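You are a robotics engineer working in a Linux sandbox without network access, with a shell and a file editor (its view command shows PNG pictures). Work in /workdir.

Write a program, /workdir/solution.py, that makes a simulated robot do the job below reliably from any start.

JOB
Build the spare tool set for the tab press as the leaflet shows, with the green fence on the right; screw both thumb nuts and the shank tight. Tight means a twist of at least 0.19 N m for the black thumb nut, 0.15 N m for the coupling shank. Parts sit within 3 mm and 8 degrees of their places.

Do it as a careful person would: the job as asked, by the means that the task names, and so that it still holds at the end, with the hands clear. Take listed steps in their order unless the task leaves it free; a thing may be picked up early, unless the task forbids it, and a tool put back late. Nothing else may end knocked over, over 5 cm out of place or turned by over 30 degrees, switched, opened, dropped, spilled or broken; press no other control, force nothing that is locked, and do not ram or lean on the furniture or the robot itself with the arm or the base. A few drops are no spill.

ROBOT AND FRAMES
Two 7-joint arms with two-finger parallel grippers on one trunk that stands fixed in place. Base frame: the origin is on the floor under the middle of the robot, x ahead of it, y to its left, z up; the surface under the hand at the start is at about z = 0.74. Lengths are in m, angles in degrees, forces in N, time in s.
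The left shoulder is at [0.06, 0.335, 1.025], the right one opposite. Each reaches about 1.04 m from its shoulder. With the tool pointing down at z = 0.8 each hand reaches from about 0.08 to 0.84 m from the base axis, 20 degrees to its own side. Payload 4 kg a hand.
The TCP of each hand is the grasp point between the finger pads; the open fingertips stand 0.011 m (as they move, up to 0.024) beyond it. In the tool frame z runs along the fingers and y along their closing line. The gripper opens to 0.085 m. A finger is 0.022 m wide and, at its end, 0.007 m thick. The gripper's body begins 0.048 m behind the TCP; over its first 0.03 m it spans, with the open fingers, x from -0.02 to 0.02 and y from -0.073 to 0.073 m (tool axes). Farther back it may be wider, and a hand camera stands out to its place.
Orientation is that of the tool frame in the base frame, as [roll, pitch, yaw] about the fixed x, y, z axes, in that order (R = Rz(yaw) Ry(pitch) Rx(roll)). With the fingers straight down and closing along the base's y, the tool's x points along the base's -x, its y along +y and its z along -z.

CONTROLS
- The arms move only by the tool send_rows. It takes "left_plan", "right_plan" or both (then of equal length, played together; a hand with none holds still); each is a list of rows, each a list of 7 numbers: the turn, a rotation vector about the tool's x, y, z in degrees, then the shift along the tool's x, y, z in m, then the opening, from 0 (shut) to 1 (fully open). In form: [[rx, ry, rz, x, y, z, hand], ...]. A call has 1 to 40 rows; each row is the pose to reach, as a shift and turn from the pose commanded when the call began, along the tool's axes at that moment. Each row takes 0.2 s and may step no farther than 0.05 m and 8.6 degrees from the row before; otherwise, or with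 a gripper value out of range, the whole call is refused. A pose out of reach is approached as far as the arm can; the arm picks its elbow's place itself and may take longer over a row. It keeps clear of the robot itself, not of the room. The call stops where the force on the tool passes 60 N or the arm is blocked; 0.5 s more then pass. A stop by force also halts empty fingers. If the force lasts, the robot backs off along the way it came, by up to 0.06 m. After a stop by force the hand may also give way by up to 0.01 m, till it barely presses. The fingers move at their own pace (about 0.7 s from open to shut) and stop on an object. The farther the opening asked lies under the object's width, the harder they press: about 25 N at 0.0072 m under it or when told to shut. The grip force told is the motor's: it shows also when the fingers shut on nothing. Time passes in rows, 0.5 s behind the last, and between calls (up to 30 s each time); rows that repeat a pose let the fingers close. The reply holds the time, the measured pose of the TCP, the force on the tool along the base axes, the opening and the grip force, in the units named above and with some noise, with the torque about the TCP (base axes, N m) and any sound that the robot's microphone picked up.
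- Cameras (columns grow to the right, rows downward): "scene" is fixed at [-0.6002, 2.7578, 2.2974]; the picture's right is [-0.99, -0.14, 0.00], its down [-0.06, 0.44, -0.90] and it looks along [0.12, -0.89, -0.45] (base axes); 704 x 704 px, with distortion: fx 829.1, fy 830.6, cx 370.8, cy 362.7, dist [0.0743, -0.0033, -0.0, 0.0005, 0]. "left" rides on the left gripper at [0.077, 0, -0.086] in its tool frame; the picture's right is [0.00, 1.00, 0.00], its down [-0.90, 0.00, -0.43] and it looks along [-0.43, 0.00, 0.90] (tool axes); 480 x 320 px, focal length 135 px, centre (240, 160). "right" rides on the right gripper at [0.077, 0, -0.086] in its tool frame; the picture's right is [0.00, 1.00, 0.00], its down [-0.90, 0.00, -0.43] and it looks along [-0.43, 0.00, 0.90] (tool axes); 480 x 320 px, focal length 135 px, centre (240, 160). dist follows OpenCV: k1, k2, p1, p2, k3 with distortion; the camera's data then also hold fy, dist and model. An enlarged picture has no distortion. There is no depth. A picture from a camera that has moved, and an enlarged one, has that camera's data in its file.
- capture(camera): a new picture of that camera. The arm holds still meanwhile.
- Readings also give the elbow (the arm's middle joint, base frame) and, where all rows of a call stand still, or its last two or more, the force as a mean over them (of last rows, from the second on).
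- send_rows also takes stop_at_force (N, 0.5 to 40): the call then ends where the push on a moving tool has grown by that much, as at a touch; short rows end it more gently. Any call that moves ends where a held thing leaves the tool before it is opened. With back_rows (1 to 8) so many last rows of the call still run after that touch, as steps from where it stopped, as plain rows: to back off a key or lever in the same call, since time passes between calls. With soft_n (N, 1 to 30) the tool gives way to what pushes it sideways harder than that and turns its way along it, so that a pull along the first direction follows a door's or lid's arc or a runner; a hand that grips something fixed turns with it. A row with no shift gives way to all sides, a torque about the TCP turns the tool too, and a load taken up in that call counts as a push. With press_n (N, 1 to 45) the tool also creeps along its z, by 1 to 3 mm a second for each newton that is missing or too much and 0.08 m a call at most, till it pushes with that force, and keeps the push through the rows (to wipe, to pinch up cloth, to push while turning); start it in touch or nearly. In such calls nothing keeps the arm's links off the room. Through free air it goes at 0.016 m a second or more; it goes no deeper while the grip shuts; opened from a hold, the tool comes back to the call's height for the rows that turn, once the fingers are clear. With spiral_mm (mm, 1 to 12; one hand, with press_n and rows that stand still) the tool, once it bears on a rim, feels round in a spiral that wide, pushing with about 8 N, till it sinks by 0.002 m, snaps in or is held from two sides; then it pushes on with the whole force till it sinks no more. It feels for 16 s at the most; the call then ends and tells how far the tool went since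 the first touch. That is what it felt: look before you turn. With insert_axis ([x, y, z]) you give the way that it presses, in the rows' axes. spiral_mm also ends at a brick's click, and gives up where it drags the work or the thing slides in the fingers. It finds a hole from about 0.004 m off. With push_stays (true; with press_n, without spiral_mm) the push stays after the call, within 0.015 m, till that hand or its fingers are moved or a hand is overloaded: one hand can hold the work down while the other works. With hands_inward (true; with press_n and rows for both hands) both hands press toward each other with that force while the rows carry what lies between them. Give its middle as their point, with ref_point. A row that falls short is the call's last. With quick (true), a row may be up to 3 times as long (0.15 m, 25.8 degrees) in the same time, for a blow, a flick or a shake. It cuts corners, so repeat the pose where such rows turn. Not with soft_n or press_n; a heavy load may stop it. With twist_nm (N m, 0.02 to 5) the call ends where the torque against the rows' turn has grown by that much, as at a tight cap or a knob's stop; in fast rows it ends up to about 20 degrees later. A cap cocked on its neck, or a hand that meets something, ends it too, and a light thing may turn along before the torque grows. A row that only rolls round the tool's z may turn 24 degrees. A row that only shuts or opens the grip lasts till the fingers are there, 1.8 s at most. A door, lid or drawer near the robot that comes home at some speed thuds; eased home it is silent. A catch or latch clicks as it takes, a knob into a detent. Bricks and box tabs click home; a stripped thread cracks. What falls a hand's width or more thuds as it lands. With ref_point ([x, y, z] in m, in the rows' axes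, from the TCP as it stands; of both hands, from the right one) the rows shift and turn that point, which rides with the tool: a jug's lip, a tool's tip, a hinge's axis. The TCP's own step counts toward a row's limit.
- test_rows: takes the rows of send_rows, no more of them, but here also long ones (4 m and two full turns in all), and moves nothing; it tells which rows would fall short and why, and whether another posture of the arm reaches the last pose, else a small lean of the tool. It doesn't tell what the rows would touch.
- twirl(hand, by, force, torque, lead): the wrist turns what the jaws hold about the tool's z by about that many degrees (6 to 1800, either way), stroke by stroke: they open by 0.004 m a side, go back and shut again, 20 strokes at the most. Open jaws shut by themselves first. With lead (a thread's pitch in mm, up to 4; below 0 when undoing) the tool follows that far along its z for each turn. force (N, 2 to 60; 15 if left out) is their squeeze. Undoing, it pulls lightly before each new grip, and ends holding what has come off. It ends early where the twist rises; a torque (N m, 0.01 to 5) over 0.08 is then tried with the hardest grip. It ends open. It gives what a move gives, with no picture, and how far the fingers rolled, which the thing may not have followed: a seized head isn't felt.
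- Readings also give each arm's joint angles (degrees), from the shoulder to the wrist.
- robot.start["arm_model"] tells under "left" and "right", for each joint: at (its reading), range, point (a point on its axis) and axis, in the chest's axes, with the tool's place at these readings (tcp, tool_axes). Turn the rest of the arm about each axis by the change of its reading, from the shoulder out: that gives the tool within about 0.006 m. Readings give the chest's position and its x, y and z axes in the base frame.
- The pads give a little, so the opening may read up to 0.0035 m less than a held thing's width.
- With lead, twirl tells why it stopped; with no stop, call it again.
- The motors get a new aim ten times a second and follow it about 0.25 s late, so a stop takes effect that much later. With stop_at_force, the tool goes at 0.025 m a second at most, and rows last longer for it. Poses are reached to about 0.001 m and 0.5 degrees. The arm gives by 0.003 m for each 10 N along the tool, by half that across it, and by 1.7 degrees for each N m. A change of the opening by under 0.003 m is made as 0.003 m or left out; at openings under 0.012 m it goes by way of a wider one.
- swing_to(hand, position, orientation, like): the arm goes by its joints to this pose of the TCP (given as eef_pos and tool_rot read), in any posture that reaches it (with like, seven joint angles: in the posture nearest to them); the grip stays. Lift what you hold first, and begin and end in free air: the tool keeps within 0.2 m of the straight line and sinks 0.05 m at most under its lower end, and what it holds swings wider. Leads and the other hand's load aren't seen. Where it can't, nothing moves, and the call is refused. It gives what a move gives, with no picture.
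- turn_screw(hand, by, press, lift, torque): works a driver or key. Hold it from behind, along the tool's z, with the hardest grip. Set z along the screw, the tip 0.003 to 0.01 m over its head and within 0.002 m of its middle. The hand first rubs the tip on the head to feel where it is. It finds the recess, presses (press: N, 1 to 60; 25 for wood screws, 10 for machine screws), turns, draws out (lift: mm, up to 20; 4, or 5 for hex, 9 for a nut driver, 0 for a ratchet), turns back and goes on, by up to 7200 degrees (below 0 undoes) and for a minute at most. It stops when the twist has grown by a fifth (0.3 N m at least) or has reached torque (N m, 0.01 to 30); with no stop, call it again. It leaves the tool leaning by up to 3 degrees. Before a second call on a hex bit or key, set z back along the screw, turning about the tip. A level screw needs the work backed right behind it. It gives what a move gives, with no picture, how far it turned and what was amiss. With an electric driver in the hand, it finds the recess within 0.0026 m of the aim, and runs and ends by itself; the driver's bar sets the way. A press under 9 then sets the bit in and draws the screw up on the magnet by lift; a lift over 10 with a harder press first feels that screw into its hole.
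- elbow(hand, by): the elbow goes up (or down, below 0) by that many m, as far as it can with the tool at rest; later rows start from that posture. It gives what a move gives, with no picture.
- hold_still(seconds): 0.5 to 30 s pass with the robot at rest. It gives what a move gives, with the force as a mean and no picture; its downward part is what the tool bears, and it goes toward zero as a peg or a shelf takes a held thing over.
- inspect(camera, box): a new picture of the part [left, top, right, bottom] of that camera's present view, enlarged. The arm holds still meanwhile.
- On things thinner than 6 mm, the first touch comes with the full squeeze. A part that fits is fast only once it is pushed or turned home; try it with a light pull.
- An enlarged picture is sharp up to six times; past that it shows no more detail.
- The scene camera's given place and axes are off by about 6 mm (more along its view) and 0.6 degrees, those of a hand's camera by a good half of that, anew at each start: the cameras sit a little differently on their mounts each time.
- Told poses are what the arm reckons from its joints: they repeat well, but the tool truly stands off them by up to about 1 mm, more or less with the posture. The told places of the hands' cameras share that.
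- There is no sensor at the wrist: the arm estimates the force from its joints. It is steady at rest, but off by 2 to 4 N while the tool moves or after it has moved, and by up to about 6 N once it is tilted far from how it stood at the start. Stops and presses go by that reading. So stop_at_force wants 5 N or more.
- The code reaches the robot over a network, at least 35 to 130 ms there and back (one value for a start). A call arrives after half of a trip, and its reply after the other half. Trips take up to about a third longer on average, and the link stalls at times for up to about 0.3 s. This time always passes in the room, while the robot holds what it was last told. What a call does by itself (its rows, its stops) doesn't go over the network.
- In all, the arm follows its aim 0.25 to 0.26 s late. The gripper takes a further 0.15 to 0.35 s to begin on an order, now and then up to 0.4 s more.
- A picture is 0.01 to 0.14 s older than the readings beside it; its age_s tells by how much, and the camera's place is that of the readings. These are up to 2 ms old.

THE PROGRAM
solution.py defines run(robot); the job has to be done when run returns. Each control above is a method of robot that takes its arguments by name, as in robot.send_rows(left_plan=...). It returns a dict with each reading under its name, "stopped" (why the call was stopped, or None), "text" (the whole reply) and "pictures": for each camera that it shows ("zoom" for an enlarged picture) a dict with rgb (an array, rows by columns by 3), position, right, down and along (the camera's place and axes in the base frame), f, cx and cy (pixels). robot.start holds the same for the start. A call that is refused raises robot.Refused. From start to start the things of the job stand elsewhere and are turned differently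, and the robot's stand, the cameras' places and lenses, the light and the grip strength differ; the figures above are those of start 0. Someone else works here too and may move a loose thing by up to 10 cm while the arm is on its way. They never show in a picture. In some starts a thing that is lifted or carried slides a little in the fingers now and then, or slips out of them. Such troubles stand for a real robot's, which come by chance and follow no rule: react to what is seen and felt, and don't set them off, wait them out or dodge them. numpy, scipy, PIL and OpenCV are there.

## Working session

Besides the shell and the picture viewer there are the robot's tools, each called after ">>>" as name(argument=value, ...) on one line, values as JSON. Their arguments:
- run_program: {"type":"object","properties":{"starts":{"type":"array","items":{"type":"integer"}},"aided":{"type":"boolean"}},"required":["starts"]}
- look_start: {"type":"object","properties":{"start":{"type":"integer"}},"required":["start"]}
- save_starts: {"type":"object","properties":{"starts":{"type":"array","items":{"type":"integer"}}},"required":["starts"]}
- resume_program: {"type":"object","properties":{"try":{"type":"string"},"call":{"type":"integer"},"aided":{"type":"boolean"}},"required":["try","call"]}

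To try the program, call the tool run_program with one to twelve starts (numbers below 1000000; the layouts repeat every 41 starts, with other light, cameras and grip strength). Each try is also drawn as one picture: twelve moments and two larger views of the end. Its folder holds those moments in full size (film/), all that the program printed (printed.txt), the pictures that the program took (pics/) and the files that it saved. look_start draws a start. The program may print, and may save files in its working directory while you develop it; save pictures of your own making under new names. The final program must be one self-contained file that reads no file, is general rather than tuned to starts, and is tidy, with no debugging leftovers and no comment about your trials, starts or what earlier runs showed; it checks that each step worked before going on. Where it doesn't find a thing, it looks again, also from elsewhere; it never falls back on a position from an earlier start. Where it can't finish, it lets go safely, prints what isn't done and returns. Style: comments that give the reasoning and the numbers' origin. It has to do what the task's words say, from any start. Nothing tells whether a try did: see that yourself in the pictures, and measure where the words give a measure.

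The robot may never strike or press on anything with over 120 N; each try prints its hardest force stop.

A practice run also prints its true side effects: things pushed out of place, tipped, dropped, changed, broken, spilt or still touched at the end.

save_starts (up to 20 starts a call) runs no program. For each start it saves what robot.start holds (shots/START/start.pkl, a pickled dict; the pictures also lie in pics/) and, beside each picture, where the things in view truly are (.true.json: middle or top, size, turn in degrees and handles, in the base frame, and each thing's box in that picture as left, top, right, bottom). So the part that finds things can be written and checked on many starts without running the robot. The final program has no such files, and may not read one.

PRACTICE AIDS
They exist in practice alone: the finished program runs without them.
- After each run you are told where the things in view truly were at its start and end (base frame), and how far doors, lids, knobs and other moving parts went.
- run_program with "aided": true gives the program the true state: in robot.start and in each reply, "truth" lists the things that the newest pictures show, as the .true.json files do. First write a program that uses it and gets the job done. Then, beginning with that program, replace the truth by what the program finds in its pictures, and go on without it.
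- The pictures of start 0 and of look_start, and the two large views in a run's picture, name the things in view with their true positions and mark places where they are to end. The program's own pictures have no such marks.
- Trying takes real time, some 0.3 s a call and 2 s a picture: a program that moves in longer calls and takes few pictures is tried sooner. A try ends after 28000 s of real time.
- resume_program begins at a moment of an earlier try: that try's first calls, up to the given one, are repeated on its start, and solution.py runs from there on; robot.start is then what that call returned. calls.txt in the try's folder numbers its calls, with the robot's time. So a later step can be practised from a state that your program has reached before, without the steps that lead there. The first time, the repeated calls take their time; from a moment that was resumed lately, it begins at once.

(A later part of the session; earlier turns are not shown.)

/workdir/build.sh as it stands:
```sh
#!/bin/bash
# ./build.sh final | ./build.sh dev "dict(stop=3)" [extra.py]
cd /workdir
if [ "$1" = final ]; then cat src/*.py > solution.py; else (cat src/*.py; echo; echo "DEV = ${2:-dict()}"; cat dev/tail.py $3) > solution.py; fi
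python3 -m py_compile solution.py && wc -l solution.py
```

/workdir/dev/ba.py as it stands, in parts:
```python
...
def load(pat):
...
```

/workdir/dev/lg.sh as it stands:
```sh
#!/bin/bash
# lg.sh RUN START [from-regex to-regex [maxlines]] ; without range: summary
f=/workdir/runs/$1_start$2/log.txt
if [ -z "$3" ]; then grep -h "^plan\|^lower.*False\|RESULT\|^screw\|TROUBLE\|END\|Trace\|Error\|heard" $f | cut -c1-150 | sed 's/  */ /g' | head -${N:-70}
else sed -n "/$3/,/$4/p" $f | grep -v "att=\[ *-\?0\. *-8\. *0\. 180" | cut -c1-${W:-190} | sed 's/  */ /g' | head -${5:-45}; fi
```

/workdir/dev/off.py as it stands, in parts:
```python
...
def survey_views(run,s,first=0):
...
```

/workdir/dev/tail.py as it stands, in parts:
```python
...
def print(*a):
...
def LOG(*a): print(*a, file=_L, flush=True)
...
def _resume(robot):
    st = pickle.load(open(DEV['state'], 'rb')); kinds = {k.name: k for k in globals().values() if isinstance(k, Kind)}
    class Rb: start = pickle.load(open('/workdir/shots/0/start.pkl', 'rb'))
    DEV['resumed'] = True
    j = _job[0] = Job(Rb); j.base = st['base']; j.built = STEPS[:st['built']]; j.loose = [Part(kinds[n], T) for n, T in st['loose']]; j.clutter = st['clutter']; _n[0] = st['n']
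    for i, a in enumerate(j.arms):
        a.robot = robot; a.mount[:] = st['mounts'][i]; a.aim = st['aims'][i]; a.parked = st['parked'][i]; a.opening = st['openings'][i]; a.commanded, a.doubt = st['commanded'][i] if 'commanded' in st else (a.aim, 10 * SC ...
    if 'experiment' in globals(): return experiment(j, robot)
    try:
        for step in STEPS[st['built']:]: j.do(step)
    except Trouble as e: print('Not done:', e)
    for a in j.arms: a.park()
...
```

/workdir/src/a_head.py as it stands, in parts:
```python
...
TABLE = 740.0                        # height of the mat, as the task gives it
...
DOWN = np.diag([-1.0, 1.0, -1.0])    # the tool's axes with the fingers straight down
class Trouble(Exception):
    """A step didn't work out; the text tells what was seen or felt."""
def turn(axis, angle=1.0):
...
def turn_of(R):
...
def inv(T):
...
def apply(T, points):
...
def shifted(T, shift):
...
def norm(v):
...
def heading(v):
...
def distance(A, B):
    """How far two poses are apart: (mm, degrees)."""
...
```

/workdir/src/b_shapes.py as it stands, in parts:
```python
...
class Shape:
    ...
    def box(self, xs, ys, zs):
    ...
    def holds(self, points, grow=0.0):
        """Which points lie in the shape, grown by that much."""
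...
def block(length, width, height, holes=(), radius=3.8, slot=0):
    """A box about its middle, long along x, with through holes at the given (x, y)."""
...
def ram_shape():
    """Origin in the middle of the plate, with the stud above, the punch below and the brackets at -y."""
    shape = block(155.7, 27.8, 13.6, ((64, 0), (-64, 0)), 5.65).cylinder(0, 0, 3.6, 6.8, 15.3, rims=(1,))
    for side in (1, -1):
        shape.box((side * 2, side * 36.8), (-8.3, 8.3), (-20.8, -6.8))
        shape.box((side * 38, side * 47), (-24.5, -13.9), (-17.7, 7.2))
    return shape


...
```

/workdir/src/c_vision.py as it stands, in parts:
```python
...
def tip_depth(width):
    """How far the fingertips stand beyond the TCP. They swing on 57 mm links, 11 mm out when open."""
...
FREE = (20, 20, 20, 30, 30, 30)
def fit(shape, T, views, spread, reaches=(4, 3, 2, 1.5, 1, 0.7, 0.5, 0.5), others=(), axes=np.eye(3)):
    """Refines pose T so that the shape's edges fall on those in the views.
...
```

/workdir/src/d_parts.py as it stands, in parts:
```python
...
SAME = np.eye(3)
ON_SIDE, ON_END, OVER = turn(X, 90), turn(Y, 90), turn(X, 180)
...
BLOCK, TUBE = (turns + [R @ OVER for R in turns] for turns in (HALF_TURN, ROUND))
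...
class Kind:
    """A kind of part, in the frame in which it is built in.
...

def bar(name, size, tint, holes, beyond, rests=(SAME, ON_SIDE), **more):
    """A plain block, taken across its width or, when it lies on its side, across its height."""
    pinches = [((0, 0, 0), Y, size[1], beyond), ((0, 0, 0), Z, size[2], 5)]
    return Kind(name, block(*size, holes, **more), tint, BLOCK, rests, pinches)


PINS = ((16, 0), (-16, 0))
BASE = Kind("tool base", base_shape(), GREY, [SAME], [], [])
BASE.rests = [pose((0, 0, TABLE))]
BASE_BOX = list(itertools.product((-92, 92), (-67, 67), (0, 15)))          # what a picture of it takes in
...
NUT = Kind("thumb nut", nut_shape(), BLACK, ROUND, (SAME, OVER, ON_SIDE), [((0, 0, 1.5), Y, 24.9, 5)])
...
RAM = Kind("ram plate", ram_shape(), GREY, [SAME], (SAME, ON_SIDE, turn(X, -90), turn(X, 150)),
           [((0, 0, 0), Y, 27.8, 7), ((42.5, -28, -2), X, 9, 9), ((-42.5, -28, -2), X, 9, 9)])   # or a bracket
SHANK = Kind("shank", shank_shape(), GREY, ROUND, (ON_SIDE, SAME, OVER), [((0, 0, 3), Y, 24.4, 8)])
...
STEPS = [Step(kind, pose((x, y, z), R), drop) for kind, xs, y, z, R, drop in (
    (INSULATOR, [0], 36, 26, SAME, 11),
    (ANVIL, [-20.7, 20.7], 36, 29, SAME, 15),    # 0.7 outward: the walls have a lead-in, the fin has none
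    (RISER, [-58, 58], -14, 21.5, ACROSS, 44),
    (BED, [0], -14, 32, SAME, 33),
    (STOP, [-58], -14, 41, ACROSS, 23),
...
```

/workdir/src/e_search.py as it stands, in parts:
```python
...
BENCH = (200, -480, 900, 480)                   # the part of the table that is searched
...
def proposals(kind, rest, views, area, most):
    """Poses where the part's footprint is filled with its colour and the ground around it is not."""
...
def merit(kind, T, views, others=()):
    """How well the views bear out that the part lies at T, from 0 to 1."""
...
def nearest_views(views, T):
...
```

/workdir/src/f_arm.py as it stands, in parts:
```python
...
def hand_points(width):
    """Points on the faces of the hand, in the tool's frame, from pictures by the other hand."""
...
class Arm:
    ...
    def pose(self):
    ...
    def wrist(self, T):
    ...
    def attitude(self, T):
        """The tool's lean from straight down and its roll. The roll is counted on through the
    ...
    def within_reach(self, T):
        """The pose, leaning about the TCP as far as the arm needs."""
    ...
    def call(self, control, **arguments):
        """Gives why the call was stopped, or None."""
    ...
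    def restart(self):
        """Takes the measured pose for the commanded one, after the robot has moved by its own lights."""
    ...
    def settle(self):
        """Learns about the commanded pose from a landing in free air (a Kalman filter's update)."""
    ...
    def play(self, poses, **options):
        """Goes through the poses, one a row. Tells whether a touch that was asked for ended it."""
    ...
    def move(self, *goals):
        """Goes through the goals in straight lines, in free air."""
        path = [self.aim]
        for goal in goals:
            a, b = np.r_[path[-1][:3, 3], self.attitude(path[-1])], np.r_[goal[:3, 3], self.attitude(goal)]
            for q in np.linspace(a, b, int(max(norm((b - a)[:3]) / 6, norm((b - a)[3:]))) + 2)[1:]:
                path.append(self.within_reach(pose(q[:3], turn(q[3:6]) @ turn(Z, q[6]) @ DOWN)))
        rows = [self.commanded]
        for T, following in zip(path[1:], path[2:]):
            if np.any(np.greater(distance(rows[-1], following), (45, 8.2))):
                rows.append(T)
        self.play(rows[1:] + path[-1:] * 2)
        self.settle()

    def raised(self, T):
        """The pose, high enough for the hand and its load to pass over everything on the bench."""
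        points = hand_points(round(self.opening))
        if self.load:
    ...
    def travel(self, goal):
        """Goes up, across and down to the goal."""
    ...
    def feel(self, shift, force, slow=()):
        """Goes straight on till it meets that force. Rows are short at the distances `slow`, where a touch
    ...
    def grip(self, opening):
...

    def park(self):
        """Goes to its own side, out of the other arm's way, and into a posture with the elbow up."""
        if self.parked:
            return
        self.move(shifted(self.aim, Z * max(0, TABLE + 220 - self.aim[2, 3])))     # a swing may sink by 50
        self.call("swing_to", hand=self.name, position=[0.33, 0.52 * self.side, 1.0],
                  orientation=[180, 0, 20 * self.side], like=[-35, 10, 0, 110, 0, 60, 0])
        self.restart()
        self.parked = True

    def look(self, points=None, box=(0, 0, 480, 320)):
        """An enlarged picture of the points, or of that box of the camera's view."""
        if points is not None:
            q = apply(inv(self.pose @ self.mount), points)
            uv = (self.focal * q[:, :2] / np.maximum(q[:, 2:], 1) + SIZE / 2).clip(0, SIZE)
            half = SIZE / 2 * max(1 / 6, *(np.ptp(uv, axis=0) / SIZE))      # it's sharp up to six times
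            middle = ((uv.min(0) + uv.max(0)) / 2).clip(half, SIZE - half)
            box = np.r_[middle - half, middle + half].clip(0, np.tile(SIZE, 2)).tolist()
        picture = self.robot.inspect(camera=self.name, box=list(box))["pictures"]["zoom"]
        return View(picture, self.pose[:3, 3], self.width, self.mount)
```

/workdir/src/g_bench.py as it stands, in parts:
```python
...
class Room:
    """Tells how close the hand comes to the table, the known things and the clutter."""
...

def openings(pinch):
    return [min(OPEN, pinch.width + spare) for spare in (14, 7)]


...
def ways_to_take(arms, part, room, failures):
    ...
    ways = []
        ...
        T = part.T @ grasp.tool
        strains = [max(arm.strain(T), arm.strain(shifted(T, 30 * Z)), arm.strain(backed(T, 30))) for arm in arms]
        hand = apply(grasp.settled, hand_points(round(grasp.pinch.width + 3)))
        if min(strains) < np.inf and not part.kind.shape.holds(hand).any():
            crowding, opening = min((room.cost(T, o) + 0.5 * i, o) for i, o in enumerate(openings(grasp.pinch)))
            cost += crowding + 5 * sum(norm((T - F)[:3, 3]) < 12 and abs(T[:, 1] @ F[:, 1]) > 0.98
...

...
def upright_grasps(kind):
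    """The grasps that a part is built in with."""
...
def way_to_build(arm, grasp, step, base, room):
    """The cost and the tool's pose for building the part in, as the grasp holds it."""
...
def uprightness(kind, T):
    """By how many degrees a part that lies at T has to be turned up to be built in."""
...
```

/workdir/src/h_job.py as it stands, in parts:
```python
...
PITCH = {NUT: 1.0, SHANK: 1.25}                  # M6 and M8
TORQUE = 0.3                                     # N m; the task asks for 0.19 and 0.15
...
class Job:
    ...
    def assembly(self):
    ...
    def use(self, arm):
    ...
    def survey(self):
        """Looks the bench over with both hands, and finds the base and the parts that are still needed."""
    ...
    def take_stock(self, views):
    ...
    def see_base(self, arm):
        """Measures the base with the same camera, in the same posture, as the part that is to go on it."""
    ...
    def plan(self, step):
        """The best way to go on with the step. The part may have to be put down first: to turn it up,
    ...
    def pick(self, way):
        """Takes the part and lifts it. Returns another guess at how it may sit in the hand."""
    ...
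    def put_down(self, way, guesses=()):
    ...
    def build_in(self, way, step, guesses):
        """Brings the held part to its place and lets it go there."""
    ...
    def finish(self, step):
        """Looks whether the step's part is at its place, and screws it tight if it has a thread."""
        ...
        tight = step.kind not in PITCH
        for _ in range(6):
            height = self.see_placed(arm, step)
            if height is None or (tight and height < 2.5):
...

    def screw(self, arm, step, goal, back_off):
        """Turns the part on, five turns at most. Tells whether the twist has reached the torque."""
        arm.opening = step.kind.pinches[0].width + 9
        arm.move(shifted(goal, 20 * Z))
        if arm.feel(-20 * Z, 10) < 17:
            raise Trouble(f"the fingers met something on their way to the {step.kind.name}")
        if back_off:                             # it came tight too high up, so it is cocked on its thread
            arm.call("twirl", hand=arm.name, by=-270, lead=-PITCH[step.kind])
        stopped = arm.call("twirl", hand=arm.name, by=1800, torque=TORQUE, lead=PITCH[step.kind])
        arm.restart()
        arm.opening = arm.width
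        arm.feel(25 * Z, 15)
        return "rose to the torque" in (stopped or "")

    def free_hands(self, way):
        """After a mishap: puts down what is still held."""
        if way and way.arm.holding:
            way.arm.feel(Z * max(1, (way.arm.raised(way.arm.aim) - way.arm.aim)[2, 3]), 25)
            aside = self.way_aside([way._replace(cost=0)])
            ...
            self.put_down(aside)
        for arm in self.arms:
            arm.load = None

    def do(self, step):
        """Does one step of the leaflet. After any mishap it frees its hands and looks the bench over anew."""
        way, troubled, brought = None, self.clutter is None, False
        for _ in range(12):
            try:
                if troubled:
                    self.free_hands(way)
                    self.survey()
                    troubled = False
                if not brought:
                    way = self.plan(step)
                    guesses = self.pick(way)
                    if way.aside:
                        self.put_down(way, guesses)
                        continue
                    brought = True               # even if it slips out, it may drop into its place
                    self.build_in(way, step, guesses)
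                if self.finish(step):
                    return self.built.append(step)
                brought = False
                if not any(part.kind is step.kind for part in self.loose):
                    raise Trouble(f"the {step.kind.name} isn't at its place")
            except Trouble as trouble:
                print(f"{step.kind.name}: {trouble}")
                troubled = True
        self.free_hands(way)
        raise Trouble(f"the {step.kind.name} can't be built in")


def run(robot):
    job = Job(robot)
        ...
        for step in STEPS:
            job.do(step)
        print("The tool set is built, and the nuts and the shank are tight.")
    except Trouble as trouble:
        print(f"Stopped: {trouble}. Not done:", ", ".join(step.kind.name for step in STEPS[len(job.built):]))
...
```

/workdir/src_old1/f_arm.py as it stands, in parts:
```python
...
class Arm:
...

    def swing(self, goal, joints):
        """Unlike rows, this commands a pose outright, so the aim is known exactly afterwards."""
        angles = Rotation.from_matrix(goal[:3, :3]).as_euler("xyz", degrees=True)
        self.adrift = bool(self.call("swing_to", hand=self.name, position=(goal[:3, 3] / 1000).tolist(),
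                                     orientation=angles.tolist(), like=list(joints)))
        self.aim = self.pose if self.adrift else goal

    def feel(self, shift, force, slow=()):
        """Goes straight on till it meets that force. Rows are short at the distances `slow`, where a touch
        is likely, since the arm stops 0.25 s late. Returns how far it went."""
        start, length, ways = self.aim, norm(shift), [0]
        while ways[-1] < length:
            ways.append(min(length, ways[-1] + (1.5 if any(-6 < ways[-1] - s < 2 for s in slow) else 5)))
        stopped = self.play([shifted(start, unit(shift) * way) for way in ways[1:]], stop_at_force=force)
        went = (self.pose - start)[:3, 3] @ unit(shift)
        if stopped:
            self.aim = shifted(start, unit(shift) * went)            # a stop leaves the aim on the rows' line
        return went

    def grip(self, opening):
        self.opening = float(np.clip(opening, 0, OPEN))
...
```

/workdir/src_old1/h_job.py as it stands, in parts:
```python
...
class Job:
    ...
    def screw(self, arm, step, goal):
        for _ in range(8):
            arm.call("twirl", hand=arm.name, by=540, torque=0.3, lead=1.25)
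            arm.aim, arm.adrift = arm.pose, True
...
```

```bash
cd /workdir && python3 - <<'E'
p='src/h_job.py'; s=open(p).read()
s=s.replace('''            try:
                if troubled:
                    self.free_hands(way)
                    self.survey()
                    troubled = False
                if not brought:
''','''            try:
                if troubled:
                    self.free_hands(way)
                    self.survey()
                    troubled = False
                    brought = brought and self.finish(step)
                    if brought:
                        return self.built.append(step)
                if not brought:
''') if False else s
a=s.index('    def do(self, step)'); b=s.index('def run(robot)')
s=s[:a]+'''    def do(self, step):
        """Does one step of the leaflet. After any mishap it frees its hands and looks the bench over anew."""
        way, troubled, brought = None, self.clutter is None, False
        for _ in range(12):
            try:
                if troubled:
                    self.free_hands(way)
                    self.survey()
                    if brought and self.finish(step):        # a part that slips out may drop into its place
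                        return
                    troubled = brought = False
                way = self.plan(step)
                guesses = self.pick(way)
                if way.aside:
                    self.put_down(way, guesses)
                    continue
                brought = True
                self.build_in(way, step, guesses)
                if self.finish(step):
                    return
                raise Trouble("it isn't seen at its place")
            except Trouble as trouble:
                print(f"{step.kind.name}: {trouble}")
                troubled = True
        self.free_hands(way)
        raise Trouble(f"the {step.kind.name} can't be built in")


'''+s[b:]
s=s.replace('''            job.do(step)
''','''            job.do(step)
            job.built.append(step)
''')
open(p,'w').write(s)
p='dev/tail.py'; s=open(p).read()
s=s.replace("for step in STEPS[st['built']:]: j.do(step)","for step in STEPS[st['built']:]: j.do(step); j.built.append(step)")
open(p,'w').write(s)
E
cat > dev/t9.py <<'E'
from off import *
class Rb: start=pickle.load(open('/workdir/shots/0/start.pkl','rb'))
s=int(sys.argv[2]); V,st=survey_views(sys.argv[1],s)
j=Job(Rb); j.base=st['base']; t=time.time(); j.take_stock(V); print('stock',round(time.time()-t))
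for step in STEPS:
  for k in range(4):
    t=time.time()
    try: r=j.plan(step)
    except Trouble as e: print(e); j.built.append(step); break
    if r.aside or r.cost>5 or len(j.built)>13: print(f'{time.time()-t:.0f}s {len(j.built)} {r.part.kind.name} c{r.cost:.1f} aside={int(r.aside)} from {r.part.T[:3,3].round(0)} {r.arm.name[0]} {r.arm.attitude(r.part.T @ r.grasp.tool).round(0)} w{r.grasp.pinch.width:.0f} skew {distance(r.grasp.tool, r.grasp.settled)[1]:.0f} to {r.goal[:3,3].round(0)} {r.arm.attitude(r.goal).round(0)}'.replace('  ',' '))
    if r.aside: r.part.T=r.goal@inv(r.grasp.settled); r.part.moved=True
    else: j.loose.remove(r.part); j.built.append(step); break
E
cd dev; (timeout 500 python3 t9.py 013 9 > /tmp/a9.txt 2>&1 &  timeout 500 python3 t9.py 012 3 > /tmp/a3.txt 2>&1; wait); cat /tmp/a9.txt /tmp/a3.txt | sed 's/  */ /g' | cut -c1-170
```

```text
stock 50
2s 5 bed c23.7 aside=0 from [678. 73. 745.] l [-0. -0. 0. 82.] w58 skew 0 to [534. 53. 791.] [ 0. -0. 0. 93.]
1s 14 ram plate c22.2 aside=1 from [717. 20. 754.] l [ -2. -18. 0. 177.] w9 skew 0 to [390. 138. 798.] [ 0. -0. 0. 150.]
1s 14 ram plate c8.3 aside=1 from [370. 100. 754.] r [ 30. 52. -0. 330.] w9 skew 0 to [468. -84. 772.] [-30. 0. 0. 270.]
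1s 14 ram plate c0.4 aside=0 from [ 510. -120. 761.] r [ 0. -0. 0. 180.] w28 skew 0 to [584. 56. 826.] [ 0. -0. 0. 273.]
2s 15 shank c8.7 aside=1 from [377. -50. 752.] r [-31. -12. 0. 320.] w24 skew 0 to [400. 18. 771.] [-52. -30. 0. 120.]
5s 15 shank c0.4 aside=0 from [410. 0. 756.] r [ 0. 0. -0. 225.] w24 skew 0 to [584. 56. 851.] [ 0. -0. 0. 123.]
1s 16 guard c1.9 aside=0 from [746. 244. 769.] l [ 0. -0. 0. 283.] w4 skew 0 to [566. 27. 850.] [ 0. -0. 0. 93.]
stock 31
0s 9 slotted clamp c38.8 aside=1 from [826. 192. 749.] l [ -0. -12. 0. 268.] w7 skew 12 to [370. -0. 769.] [ 0. -0. 0. 60.]
1s 9 slotted clamp c22.0 aside=1 from [370. 0. 750.] l [ -0. 0. 0. 240.] w7 skew 0 to [370. 0. 769.] [ -0. 0. 0. 240.]
1s 9 slotted clamp c22.0 aside=1 from [370. -0. 750.] l [ -0. 0. 0. 240.] w7 skew 0 to [370. 0. 769.] [ -0. 0. 0. 240.]
1s 9 slotted clamp c22.0 aside=1 from [370. -0. 750.] l [ -0. 0. 0. 240.] w7 skew 0 to [370. 0. 769.] [ -0. 0. 0. 240.]
2s 14 shank c22.5 aside=1 from [ 773. -185. 752.] r [ -3. -15. 0. 170.] w24 skew 0 to [450. -41. 768.] [ 15. -0. 0. 270.]
2s 14 shank c7.9 aside=1 from [450. -40. 752.] r [-30. -0. 0. 270.] w24 skew 0 to [446. -55. 768.] [ 58. -16. 0. 255.]
5s 14 shank c1.1 aside=0 from [450. -40. 756.] r [ 0. -0. 0. 165.] w24 skew 0 to [561. 118. 851.] [ 0. -0. 0. 264.]
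1s 15 guard c1.5 aside=0 from [714. 279. 769.] l [ 0. -0. 0. 265.] w4 skew 0 to [539. 93. 850.] [ 0. -0. 0. 84.]
```

```bash
cd /workdir/dev && cat > t11.py <<'E'
from off import *
V,st=survey_views('013',9)
c=np.array([719,20,758.]); T=pose(c); near=nearest_views(V,T)
res=[]
for yaw in (-93,87):
  for a in (45,-45):
    for dx in (-6,0,6):
        U,sh=fit(RAM.shape,pose(c+(dx,0,0),turn(Z,yaw)@turn(X,a)),near,FREE,(6,4,3,2,1.5,1,1))
        res.append((round(merit(RAM,U,near),2),round(sh,2),yaw,a,dx,U[:3,3].round(1),round(uprightness(RAM,U))))
for r in sorted(res,key=lambda r:-r[0])[:5]: print(r)
for rest in RAM.rests[:1]:
    for P in proposals(RAM,rest,V,BENCH,14):
        if norm(P[:3,3]-c)<60: print(P[:3,3].round(1),heading(P[:3,0]))
E
python3 t11.py
```

```text
(0.53, 0.61, -93, -45, 6, array([725. ,  20.5, 756.9]), 44)
(0.48, 0.57, 87, 45, 6, array([725. ,  20.4, 756.9]), 44)
(0.32, 0.41, -93, 45, 6, array([725. ,  19.4, 760.1]), 41)
(0.28, 0.38, -93, 45, 0, array([718.6,  19.9, 759.7]), 50)
(0.26, 0.38, -93, 45, -6, array([713.4,  20.7, 757.1]), 41)
[720.5  21.  760.8] 85.09090909090911
```

```bash
cd /workdir && python3 - <<'E'
p='src/d_parts.py'; s=open(p).read()
a=s.index('def bar('); b=s.index('PINS =')
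s=s[:a]+'''def bar(name, size, tint, holes, beyond, rests=(SAME, ON_SIDE), **more):
    """A plain block, taken across its width. To be turned off its side it is taken by its ends, where a
    finger that leans by 45 degrees is 1 mm off the mat both before and after."""
    length, width, height = size
    pinches = [((0, 0, 0), Y, width, beyond), ((0, 8.8 - width / 2, 8.8 - height / 2), X, length, 0)]
    return Kind(name, block(*size, holes, **more), tint, BLOCK, rests, pinches[:1 + (length < 80)])


'''+s[b:]
open(p,'w').write(s)
p='src/g_bench.py'; s=open(p).read()
s=s.replace('''        hand = apply(grasp.settled, hand_points(round(grasp.pinch.width + 3)))
        if min(strains) < np.inf and not part.kind.shape.holds(hand).any():
''','''        if min(strains) < np.inf and grips_well(part.kind, grasp):
''')
s=s.replace('''def openings(pinch):''','''def grips_well(kind, grasp):
    """Whether each pad bears on the part, with the rest of the hand clear of it."""
    width, tip = grasp.pinch.width, tip_depth(grasp.pinch.width)
    pad = np.array(list(itertools.product(range(-10, 11, 2), [width / 2 - 1.6], tip - np.arange(1, 20, 2))))
    bearing = min(kind.shape.holds(apply(grasp.settled, pad * (1, side, 1))).sum() for side in (1, -1))
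    return bearing >= 6 and not kind.shape.holds(apply(grasp.settled, hand_points(round(width + 3)))).any()


def openings(pinch):''')
open(p,'w').write(s)
E
cat > dev/x_torque.py <<'E'
def experiment(j, robot):
    for a in j.arms:
        if not a.parked: a.park()
    for step, mode in ((STEPS[10], 'rows'), (STEPS[11], 'twirl')):
        arm = j.arms[1]; j.use(arm); room = Room(j.assembly()[:1], j.clutter * 0)
        _, goal = way_to_build(arm, upright_grasps(NUT)[0], step, j.base, room); hold = inv(j.base) @ goal
        arm.opening = 50; arm.travel(shifted(goal, 60 * Z)); j.see_base(arm); goal = j.base @ hold
        arm.opening = 34; arm.move(shifted(goal, 20 * Z)); arm.feel(-20 * Z, 10)
        if mode == 'rows':
            arm.grip(0); out = []; ang = 0
            for d in [-1] * 14 + [-3] * 6 + [3] * 5 + [1] * 26:
                ang += d; arm.play([goal @ pose(R=turn(Z, ang))] * 2); out.append((ang, round(turn_of(goal[:3, :3].T @ arm.pose[:3, :3])[2], 1), arm.reply['right_moment'][2]))
            LOG('ROWS', ' '.join(f'{a}:{b}:{c}' for a, b, c in out))
            arm.grip(34); arm.feel(25 * Z, 15); arm.move(shifted(goal, 60 * Z)); j.see_base(arm)
        else:
            for tq in (0.3, 0.45, 0.6, 0.9, 1.4):
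                arm.call('twirl', hand=arm.name, by=90, torque=tq, lead=1.0); arm.restart(); arm.opening = arm.width
                arm.feel(25 * Z, 15); arm.move(shifted(goal, 60 * Z)); j.see_base(arm); goal = j.base @ hold; arm.move(shifted(goal, 20 * Z)); arm.feel(-20 * Z, 10)
E
./build.sh dev "dict(state='/workdir/runs/013_start0/state14.pk')"
```

```text
1559 solution.py
```

>>> resume_program(try="013_start0", call=413)

```text
start 0: the program crashed; ended at 1089 s after 0 calls; force stops 0; side effects: none; picture: runs/014_start0/film.png
truly, at the start (base frame, m): tool base middle [0.566, 0.064, 0.782], turned -100.0 degrees; anvil insulator middle [0.528, -0.203, 0.75], turned -164.0 degrees; bakelite bed middle [0.398, -0.024, 0.745], turned -81.0 degrees; steel anvil middle [0.646, -0.169, 0.748], turned 113.0 degrees; riser bar middle [0.43, 0.116, 0.745], turned 31.0 degrees; end stop middle [0.4, 0.207, 0.744], turned -99.0 degrees; slotted clamp middle [0.382, 0.113, 0.743], turned 0.0 degrees; setting sleeve middle [0.559, -0.09, 0.762], turned -134.0 degrees; steel anvil middle [0.481, -0.116, 0.748], turned -92.0 degrees; riser bar middle [0.657, 0.255, 0.745], turned 81.0 degrees; side fence middle [0.546, 0.261, 0.744], turned -150.0 degrees; slotted clamp middle [0.457, 0.297, 0.743], turned -109.0 degrees; setting sleeve middle [0.424, -0.148, 0.762], turned -57.0 degrees; ram plate middle [0.709, 0.088, 0.758], turned -67.0 degrees; smoked guard middle [0.749, 0.26, 0.769], turned -75.0 degrees; black thumb nut middle [0.696, -0.209, 0.747], turned 86.0 degrees
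truly, at the end (base frame, m): tool base middle [0.566, 0.064, 0.782], turned -99.0 degrees; anvil insulator middle [0.602, 0.058, 0.766], turned 80.0 degrees; bakelite bed middle [0.552, 0.066, 0.772], turned 80.0 degrees; steel anvil middle [0.605, 0.078, 0.769], turned -99.0 degrees; riser bar middle [0.562, 0.123, 0.761], turned 80.0 degrees; end stop middle [0.562, 0.123, 0.781], turned -99.0 degrees; slotted clamp middle [0.563, 0.123, 0.788], turned 80.0 degrees; setting sleeve middle [0.591, -0.005, 0.778], turned -93.0 degrees; steel anvil middle [0.598, 0.037, 0.769], turned 80.0 degrees; riser bar middle [0.543, 0.009, 0.761], turned 81.0 degrees; side fence middle [0.543, 0.009, 0.781], turned -99.0 degrees; slotted clamp middle [0.543, 0.009, 0.788], turned -100.0 degrees; setting sleeve middle [0.611, 0.12, 0.778], turned -78.0 degrees; ram plate middle [0.709, 0.088, 0.758], turned -67.0 degrees; smoked guard middle [0.749, 0.26, 0.769], turned -75.0 degrees; black thumb nut middle [0.527, 0.011, 0.799], turned -44.0 degrees
Traceback (most recent call last):
  File "solution.py", line 1557, in run
    try: (_resume if 'state' in DEV else _run)(robot)
         ~~~~~~~~~~~~~~~~~~~~~~~~~~~~~~~~~~~~~^^^^^^^
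  File "solution.py", line 1553, in _resume
    for step in STEPS[st['built']:]: j.do(step); j.built.append(step)
                                     ~~~~^^^^^^
  File "solution.py", line 1539, in do
    _job[0] = self; pickle.dump(_state(), open(f'state{len(self.built):02d}.pk', 'wb')); LOG(f'STEP {len(self.built)} after call {_n[0]}')
                                                                                         ~~~^^^^^^^^^^^^^^^^^^^^^^^^^^^^^^^^^^^^^^^^^^^^^^
  File "solution.py", line 1456, in LOG
    def LOG(*a): print(*a, file=_L, flush=True)
                 ~~~~~^^^^^^^^^^^^^^^^^^^^^^^^^
TypeError: print() got an unexpected keyword argument 'file'

During handling of the above exception, another exception occurred:

Traceback (most recent call last):
  File "solution.py", line 1558, in run
    except Exception: LOG(traceback.format_exc()); print('CRASH', traceback.format_exc()[-300:])
                      ~~~^^^^^^^^^^^^^^^^^^^^^^^^
  File "solution.py", line 1456, in LOG
    def LOG(*a): print(*a, file=_L, flush=True)
                 ~~~~~^^^^^^^^^^^^^^^^^^^^^^^^^
TypeError: print() got an unexpected keyword argument 'file'
```

```bash
cd /workdir && sed -i 's/^def LOG(\*a): print(/def LOG(*a): _print(/' dev/tail.py && ./build.sh dev "dict(state='/workdir/runs/013_start0/state14.pk')"
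```

```text
1559 solution.py
```

>>> resume_program(try="013_start0", call=413)

```text
start 0: the program ran to its end; ended at 1368 s after 138 calls; force stops 0; side effects: none; picture: runs/015_start0/film.png
truly, at the start (base frame, m): tool base middle [0.566, 0.064, 0.782], turned -100.0 degrees; anvil insulator middle [0.528, -0.203, 0.75], turned -164.0 degrees; bakelite bed middle [0.398, -0.024, 0.745], turned -81.0 degrees; steel anvil middle [0.646, -0.169, 0.748], turned 113.0 degrees; riser bar middle [0.43, 0.116, 0.745], turned 31.0 degrees; end stop middle [0.4, 0.207, 0.744], turned -99.0 degrees; slotted clamp middle [0.382, 0.113, 0.743], turned 0.0 degrees; setting sleeve middle [0.559, -0.09, 0.762], turned -134.0 degrees; steel anvil middle [0.481, -0.116, 0.748], turned -92.0 degrees; riser bar middle [0.657, 0.255, 0.745], turned 81.0 degrees; side fence middle [0.546, 0.261, 0.744], turned -150.0 degrees; slotted clamp middle [0.457, 0.297, 0.743], turned -109.0 degrees; setting sleeve middle [0.424, -0.148, 0.762], turned -57.0 degrees; ram plate middle [0.709, 0.088, 0.758], turned -67.0 degrees; smoked guard middle [0.749, 0.26, 0.769], turned -75.0 degrees; black thumb nut middle [0.696, -0.209, 0.747], turned 86.0 degrees
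truly, at the end (base frame, m): tool base middle [0.566, 0.064, 0.782], turned -99.0 degrees; anvil insulator middle [0.602, 0.058, 0.766], turned 80.0 degrees; bakelite bed middle [0.552, 0.066, 0.772], turned 80.0 degrees; steel anvil middle [0.605, 0.078, 0.769], turned -99.0 degrees; riser bar middle [0.562, 0.123, 0.761], turned 80.0 degrees; end stop middle [0.562, 0.123, 0.781], turned -99.0 degrees; slotted clamp middle [0.563, 0.123, 0.788], turned 80.0 degrees; steel anvil middle [0.598, 0.037, 0.769], turned 80.0 degrees; riser bar middle [0.543, 0.009, 0.761], turned 81.0 degrees; side fence middle [0.543, 0.009, 0.781], turned -99.0 degrees; slotted clamp middle [0.543, 0.009, 0.788], turned -100.0 degrees; setting sleeve middle [0.611, 0.121, 0.778], turned -78.0 degrees; ram plate middle [0.596, 0.058, 0.805], turned -100.0 degrees; smoked guard middle [0.749, 0.26, 0.769], turned -75.0 degrees; black thumb nut middle [0.527, 0.011, 0.799], turned -44.0 degrees; black thumb nut middle [0.546, 0.126, 0.799], turned -57.0 degrees
CRASH , control, **kw); n = self.name; _n[0] += 1; R = self.reply
                         ~~~~~^^^^^^^^^^^^^^^^^^^^^
  File "solution.py", line 748, in call
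    raise Trouble(f"{control} was refused: {refusal}")
<run_path>.Trouble: send_rows was refused: row 1 steps farther than a row can; nothing moved

built 15
```

```bash
cd /workdir; W=170 dev/lg.sh 015 0 'STEP 14' 'END' 34; N=20 dev/lg.sh 015 0
```

```text
STEP 14 after call 413
plan [1s] === 14 ram plate c4.8 aside=0 from [713. 91. 760.] l [ 0. -1. 0. 113.] w28 skew 0 to [601. 58. 825.] [ 0. 0. -0. 81.]
 #414 t=1091.4 (2.0s) r 4 p=[591.3 -6. 960.5] att=[ 0. 0. -0. 155.] w=23.5 F=[0.2, -0.8, -0.4] Mz=-0.1 
 #415 t=1095.8 (4.2s) r swing_to p=[ 329.9 -520.3 999.9] att=[ 0. -0. 0. 160.] w=23.5 F=[-1.3, 0.8, -0.1] Mz=-0.04 
 #416 t=1099.5 (3.5s) l 15 p=[712.6 90.3 888.2] att=[ 0. -1. 0. 113.] w=41.7 F=[-0.3, 1.7, -0.3] Mz=0.13 
 fit v417 0.75 moved [ 0.05 0.02 1.22 -0.68 1.91 0.12] spread 20
 merit v417 ram plate 0.70 at [713.2 90.7 761.3] up 1
 #418 t=1100.7 (1.0s) l 2 p=[713.8 90.6 888. ] att=[ -0. 1. 0. 113.] w=41.7 F=[0.7, 0.6, -1.0] Mz=0.18 
 #419 t=1104.5 (3.5s) l 16 {'stop_at_force': 10} p=[713.1 91. 808. ] att=[ -0. 1. 0. 113.] w=41.7 F=[-1.6, 0.4, -1.1] Mz=0.31 
 merit v420 ram plate 0.61 at [713.1 90.5 761.1] up 1
 #421 t=1105.7 (1.1s) l 2 p=[713.9 90.9 808. ] att=[ -0. 1. 0. 113.] w=41.7 F=[2.3, -0.8, 1.7] Mz=0.13 
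 #422 t=1107.7 (2.2s) l 7 {'stop_at_force': 10} p=[714.6 90.8 782.9] att=[ -0. 1. 0. 113.] w=42.3 F=[-0.2, 0.2, 7.4] Mz=0.29 
 #423 t=1108.7 (1.2s) l 2 p=[713.6 90.6 803.8] att=[ -0. 1. 0. 113.] w=41.7 F=[0.5, -0.1, -1.7] Mz=0.18 
TROUBLE pick the fingers met something on their way to the ram plate
PRINT ram plate: the fingers met something on their way to the ram plate
 #441 t=1130.1 (4.1s) l swing_to p=[ 330.3 520.4 1000. ] att=[ 0. 0. -0. 200.] w=41.7 F=[0.8, -0.7, 0.9] Mz=0.17 
take_stock [15s] 
 ram plate [713. 91. 760.] yaw -67 up 1
 shank [ 751. -137. 752.] yaw -87 up 90
 guard [748. 261. 769.] yaw 105 up 0
plan [1s] === 14 ram plate c3.0 aside=1 from [713. 91. 760.] l [ 1. -1. 0. 203.] w9 skew 0 to [382. 43. 775.] [ 0. -0. 0. 180.]
 #459 t=1166.2 (3.9s) r swing_to p=[ 330.1 -519.8 999.8] att=[ -0. -0. 0. 160.] w=23.5 F=[0.8, -0.8, -1.5] Mz=-0.23 
 #460 t=1169.7 (3.8s) l 14 p=[670.4 118.2 890.2] att=[ 1. -1. 0. 203.] w=22.7 F=[0.2, -0.3, 0.3] Mz=0.04 
 fit v461 0.72 moved [ 0.22 -0.15 0.65 -1.05 0.75 0.23] spread 20
 merit v461 ram plate 0.67 at [713.3 90.5 760.8] up 1
 #462 t=1171.1 (1.0s) l 2 p=[670.5 118.8 889.8] att=[ -0. -1. 0. 203.] w=22.7 F=[0.3, 1.4, 0.0] Mz=0.12 
 #463 t=1175.3 (3.2s) l 18 {'stop_at_force': 10} p=[670.6 119. 804.2] att=[ -0. -0. 0. 203.] w=22.7 F=[0.0, -0.8, -0.2] Mz=0.3 
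 merit v464 ram plate 0.64 at [713.3 90.4 760.9] up 0
 #465 t=1176.6 (0.9s) l 2 p=[670.6 119.2 805.4] att=[ 0. -0. 0. 203.] w=22.7 F=[0.8, 0.0, 1.3] Mz=0.23 
 #466 t=1178.4 (1.5s) l 6 {'stop_at_force': 10} p=[670.7 119. 773.9] att=[ 0. -0. 0. 203.] w=22.7 F=[0.2, 0.4, -1.6] Mz=0.25 
 #467 t=1180.0 (1.4s) l 3 p=[670. 119.1 774.3] att=[ -0. 0. 0. 203.] w=11.2 F=[-0.2, -0.4, 0.2] Mz=0.23 
 #468 t=1181.6 (1.8s) l 5 {'stop_at_force': 25} p=[671.2 118.6 799.5] att=[ -0. 0. 0. 203.] w=11.2 F=[0.6, 0.8, -3.1] Mz=0.12 
 #469 t=1184.8 (3.7s) l 13 p=[381.2 42.3 804.9] att=[ 0. 0. -0. 180.] w=11.2 F=[-0.6, 1.2, -3.2] Mz=0.22 
 fit v470 0.70 moved [-0.16 -0.78 0.98 0.28 -0.11 1.21] spread 0.4
plan [1s] === 14 ram plate c4.8 aside=0 from [713. 91. 760.] l [ 0. -1. 0. 113.] w28 skew 0 to [601. 58. 825.] [ 0. 0. -0. 81.]
TROUBLE pick the fingers met something on their way to the ram plate
plan [1s] === 14 ram plate c3.0 aside=1 from [713. 91. 760.] l [ 1. -1. 0. 203.] w9 skew 0 to [382. 43. 775.] [ 0. -0. 0. 180.]
plan [1s] === 14 ram plate c0.0 aside=0 from [410. 0. 761.] l [ 0. -0. 0. 90.] w28 skew 0 to [601. 58. 825.] [ 0. 0. -0. 81.]
see_placed [1s] RESULT ram plate h=-0.5 merit 0.63
plan [2s] === 15 shank c7.1 aside=1 from [ 751. -137. 752.] r [ 3. -60. 0. 183.] w24 skew 0 to [427. 30. 778.] [-29. -8. 0. 285.]
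plan [5s] === 15 shank c0.5 aside=0 from [430. 20. 756.] l [ 0. -0. 0. 195.] w24 skew 0 to [601. 58. 851.] [ 0. 0. -0. 81.]
see_placed [1s] RESULT shank h=4.4 merit 0.63
screw [125s] False
see_placed [1s] RESULT shank h=1.1 merit 0.57
TROUBLE call send_rows was refused: row 1 steps farther than a row can; nothing moved
TROUBLE call send_rows was refused: row 1 steps farther than a row can; nothing moved
TROUBLE call send_rows was refused: row 1 steps farther than a row can; nothing moved
TROUBLE call send_rows was refused: row 1 steps farther than a row can; nothing moved
TROUBLE call send_rows was refused: row 1 steps farther than a row can; nothing moved
TROUBLE call send_rows was refused: row 1 steps farther than a row can; nothing moved
TROUBLE call send_rows was refused: row 1 steps farther than a row can; nothing moved
TROUBLE call send_rows was refused: row 1 steps farther than a row can; nothing moved
TROUBLE call send_rows was refused: row 1 steps farther than a row can; nothing moved
TROUBLE call send_rows was refused: row 1 steps farther than a row can; nothing moved
```

```bash
cd /workdir && W=230 dev/lg.sh 015 0 'RESULT shank h=4.4' 'TROUBLE' 22; cd runs/015_start0; ls f4[12]*.jpg f4[6-9]*.jpg f5*.jpg | tr '\n' ' '
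```

```text
see_placed [1s] RESULT shank h=4.4 merit 0.63
 #532 t=1297.7 (1.1s) l 2 p=[600.8 57.9 874.6] att=[ 0. -0. 0. 81.] w=33.9 F=[0.6, -0.4, 1.4] Mz=0.08 
 #533 t=1299.1 (1.1s) l 4 {'stop_at_force': 10} p=[600.9 57.6 854.2] att=[ 0. 0. -0. 80.] w=33.9 F=[1.9, 0.1, 0.4] Mz=0.35 
 #534 t=1362.0 (120.6s) l twirl {'by': 1800, 'torque': 0.3, 'lead': 1.25} p=[600.8 56.7 852.5] att=[ 0. -0. 0. 320.] w=38.1 F=[1.6, 0.5, 0.9] Mz=0.16 
 | fingers rolled: 840.0 | strokes: 6
 #535 t=1363.6 (2.1s) l 5 {'stop_at_force': 15} p=[600.5 56.7 877.4] att=[ 0. -0. 0. 320.] w=38.1 F=[-0.3, 0.5, 0.0] Mz=-0.11 
screw [125s] False
 #536 t=1365.3 (1.6s) l 22 p=[600.3 56.8 880.2] att=[ 0. -0. 0. 299.] w=38.1 F=[0.4, 2.3, -0.3] Mz=0.11 
 | left hand out of reach, approached as far as the arm can: row 3 (row 3: joint 7 at its end (1 is at the shoulder); short by 0.001 m and 3.0 degrees)
 #537 t=1366.1 (0.7s) l 9 p=[600.1 56.7 880.2] att=[ 0. -0. 0. 299.] w=38.1 F=[1.5, 2.3, -1.0] Mz=0.16 
 | left hand out of reach, approached as far as the arm can: row 1 (row 1: joint 7 at its end (1 is at the shoulder); short by 0.001 m and 8.0 degrees)
 fit v538 0.80 moved [ 0.02 -0.06 -0.04 0. -0. -0.03] spread 0.3
see_base [1s] [565.56 63.61 740.4 0.01 0.12 -99.37]
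 fit v539 0.69 moved [ 0.53 -0.38 1.09 -0.19 0.76 0.97] spread 3
 merit v539 shank 0.57 at [600.7 57.2 832.4] up 1
see_placed [1s] RESULT shank h=1.1 merit 0.57
TROUBLE call send_rows was refused: row 1 steps farther than a row can; nothing moved
f417.jpg f420.jpg f461.jpg f464.jpg f470.jpg f476.jpg f479.jpg f485.jpg f486.jpg f492.jpg f493.jpg f497.jpg f500.jpg f506.jpg f514.jpg f517.jpg f523.jpg f524.jpg f530.jpg f531.jpg f538.jpg f539.jpg 
```

```bash
cd /workdir/runs/015_start0 && python3 ../../dev/mont.py 3 1 f417.jpg f420.jpg f461.jpg f464.jpg f470.jpg f485.jpg f486.jpg f493.jpg f531.jpg
```

```text
(no output)
```

View /tmp/v.png

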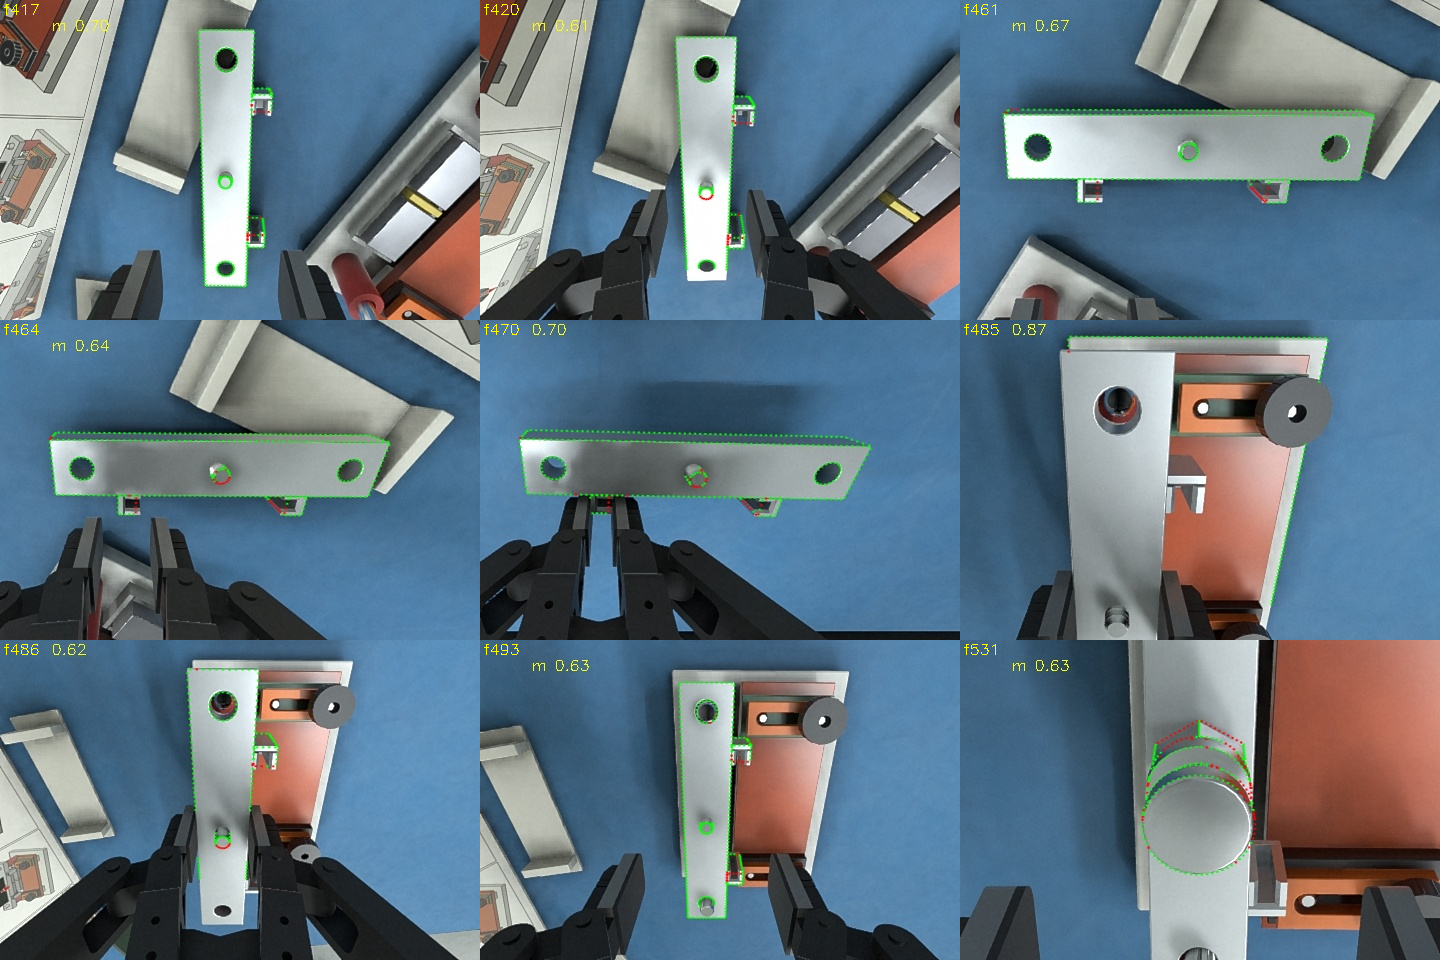

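```bash
cd /workdir && python3 - <<'E'
p='src/f_arm.py'; s=open(p).read()
s=s.replace('''        self.play(rows[1:] + path[-1:] * 2)
        self.settle()
''','''        self.play(rows[1:] + path[-1:] * 2)
        if np.any(np.greater(distance(self.pose, self.aim), (12, 3))):
            self.restart()
            raise Trouble(f"the {self.name} arm fell short of its goal")
        self.settle()
''')
a=s.index('    def park('); b=s.index('    def look(')
s=s[:a]+'''    def swing(self, goal, joints):
        """Goes to the goal by its joints, into the posture nearest to those joint angles."""
        angles = Rotation.from_matrix(goal[:3, :3]).as_euler("xyz", degrees=True)
        self.call("swing_to", hand=self.name, position=(goal[:3, 3] / 1000).tolist(), orientation=angles.tolist(),
                  like=list(joints))
        self.restart()

    def rise(self, height):
        """Goes straight up to that height, whatever the state of its wrist."""
        rise = max(0, height - self.aim[2, 3])
        self.play([self.within_reach(shifted(self.aim, z * Z)) for z in np.linspace(0, rise, int(rise / 20) + 2)[1:]])

    def park(self):
        """Goes to its own side, out of the other arm's way, and into a posture with the elbow up."""
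        if not self.parked:
            self.rise(TABLE + 220)               # a swing may sink by 50 mm
            self.swing(pose((330, 520 * self.side, 1000), turn(Z, 200 * self.side) @ DOWN), (-35, 10, 0, 110, 0, 60, 0))
            self.parked = True

'''+s[b:]
open(p,'w').write(s)
p='src/h_job.py'; s=open(p).read()
a=s.index('    def screw('); b=s.index('    def free_hands')
s=s[:a]+'''    def screw(self, arm, step, goal, back_off):
        """Turns the part on till it is tight or the call's time is up. Tells whether it is tight."""
        arm.opening = step.kind.pinches[0].width + 9
        joints, lead = arm.reply[arm.name + "_joint angles"], PITCH[step.kind]
        arm.move(shifted(goal, 20 * Z))
        if arm.feel(-20 * Z, 10) < 17:
            raise Trouble(f"the fingers met something on their way to the {step.kind.name}")
        if back_off:                             # it came tight too high up, so it is cocked on its thread
            arm.call("twirl", hand=arm.name, by=-270, lead=-lead)
        stopped = arm.call("twirl", hand=arm.name, by=1080, torque=TORQUE, lead=lead)
        arm.restart()
        arm.opening = max(arm.width, arm.opening)
        arm.feel(25 * Z, 15)
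        arm.rise(goal[2, 3] + 90)
        arm.swing(shifted(goal, 90 * Z), joints)                     # the strokes leave the wrist wound up
        return "rose to the torque" in (stopped or "")

'''+s[b:]
s=s.replace('''        for arm in self.arms:
            arm.load = None

''','''        for arm in self.arms:
            arm.load = None
            arm.park()

''')
s=s.replace('''        for _ in range(6):
            height = self.see_placed''','''        for _ in range(8):
            height = self.see_placed''')
open(p,'w').write(s)
p='src/d_parts.py'; s=open(p).read()
s=s.replace('X, 9, 9), ((-42.5, -28, -2), X, 9, 9)','X, 10, 9), ((-42.5, -28, -2), X, 10, 9)')
open(p,'w').write(s)
p='src/b_shapes.py'; s=open(p).read()
s=s.replace('shape.box((side * 38, side * 47), (-24.5','shape.box((side * 37.6, side * 47.4), (-24.5')
open(p,'w').write(s)
E
grep "^STEP" runs/015_start0/log.txt; ./build.sh dev "dict(state='/workdir/runs/013_start0/state14.pk')"
```

```text
STEP 14 after call 413
STEP 15 after call 493
1575 solution.py
```

>>> resume_program(try="013_start0", call=413)

```text
start 0: the program ran to its end; ended at 1487 s after 161 calls; force stops 0; side effects: none; picture: runs/016_start0/film.png
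truly, at the start (base frame, m): tool base middle [0.566, 0.064, 0.782], turned -100.0 degrees; anvil insulator middle [0.528, -0.203, 0.75], turned -164.0 degrees; bakelite bed middle [0.398, -0.024, 0.745], turned -81.0 degrees; steel anvil middle [0.646, -0.169, 0.748], turned 113.0 degrees; riser bar middle [0.43, 0.116, 0.745], turned 31.0 degrees; end stop middle [0.4, 0.207, 0.744], turned -99.0 degrees; slotted clamp middle [0.382, 0.113, 0.743], turned 0.0 degrees; setting sleeve middle [0.559, -0.09, 0.762], turned -134.0 degrees; steel anvil middle [0.481, -0.116, 0.748], turned -92.0 degrees; riser bar middle [0.657, 0.255, 0.745], turned 81.0 degrees; side fence middle [0.546, 0.261, 0.744], turned -150.0 degrees; slotted clamp middle [0.457, 0.297, 0.743], turned -109.0 degrees; setting sleeve middle [0.424, -0.148, 0.762], turned -57.0 degrees; ram plate middle [0.709, 0.088, 0.758], turned -67.0 degrees; smoked guard middle [0.749, 0.26, 0.769], turned -75.0 degrees; black thumb nut middle [0.696, -0.209, 0.747], turned 86.0 degrees
truly, at the end (base frame, m): tool base middle [0.566, 0.064, 0.782], turned -99.0 degrees; bakelite bed middle [0.552, 0.066, 0.772], turned 80.0 degrees; steel anvil middle [0.605, 0.078, 0.769], turned -99.0 degrees; riser bar middle [0.562, 0.123, 0.761], turned 80.0 degrees; end stop middle [0.562, 0.123, 0.781], turned -99.0 degrees; slotted clamp middle [0.563, 0.123, 0.788], turned 80.0 degrees; riser bar middle [0.543, 0.009, 0.761], turned 81.0 degrees; side fence middle [0.543, 0.009, 0.781], turned -99.0 degrees; slotted clamp middle [0.543, 0.009, 0.788], turned -100.0 degrees; setting sleeve middle [0.612, 0.121, 0.778], turned -78.0 degrees; ram plate middle [0.596, 0.058, 0.805], turned -99.0 degrees;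 smoked guard middle [0.583, 0.061, 0.818], turned 81.0 degrees; black thumb nut middle [0.527, 0.011, 0.799], turned -44.0 degrees; black thumb nut middle [0.546, 0.126, 0.799], turned -57.0 degrees; coupling shank middle [0.601, 0.057, 0.831], turned -9.0 degrees; yellow cloth middle [0.359, 0.542, 0.759], its own corners [[0.407, 0.446, 0.741], [0.384, 0.553, 0.741], [0.246, 0.596, 0.763], [0.413, 0.537, 0.741]], 22% lying open
built 17
```

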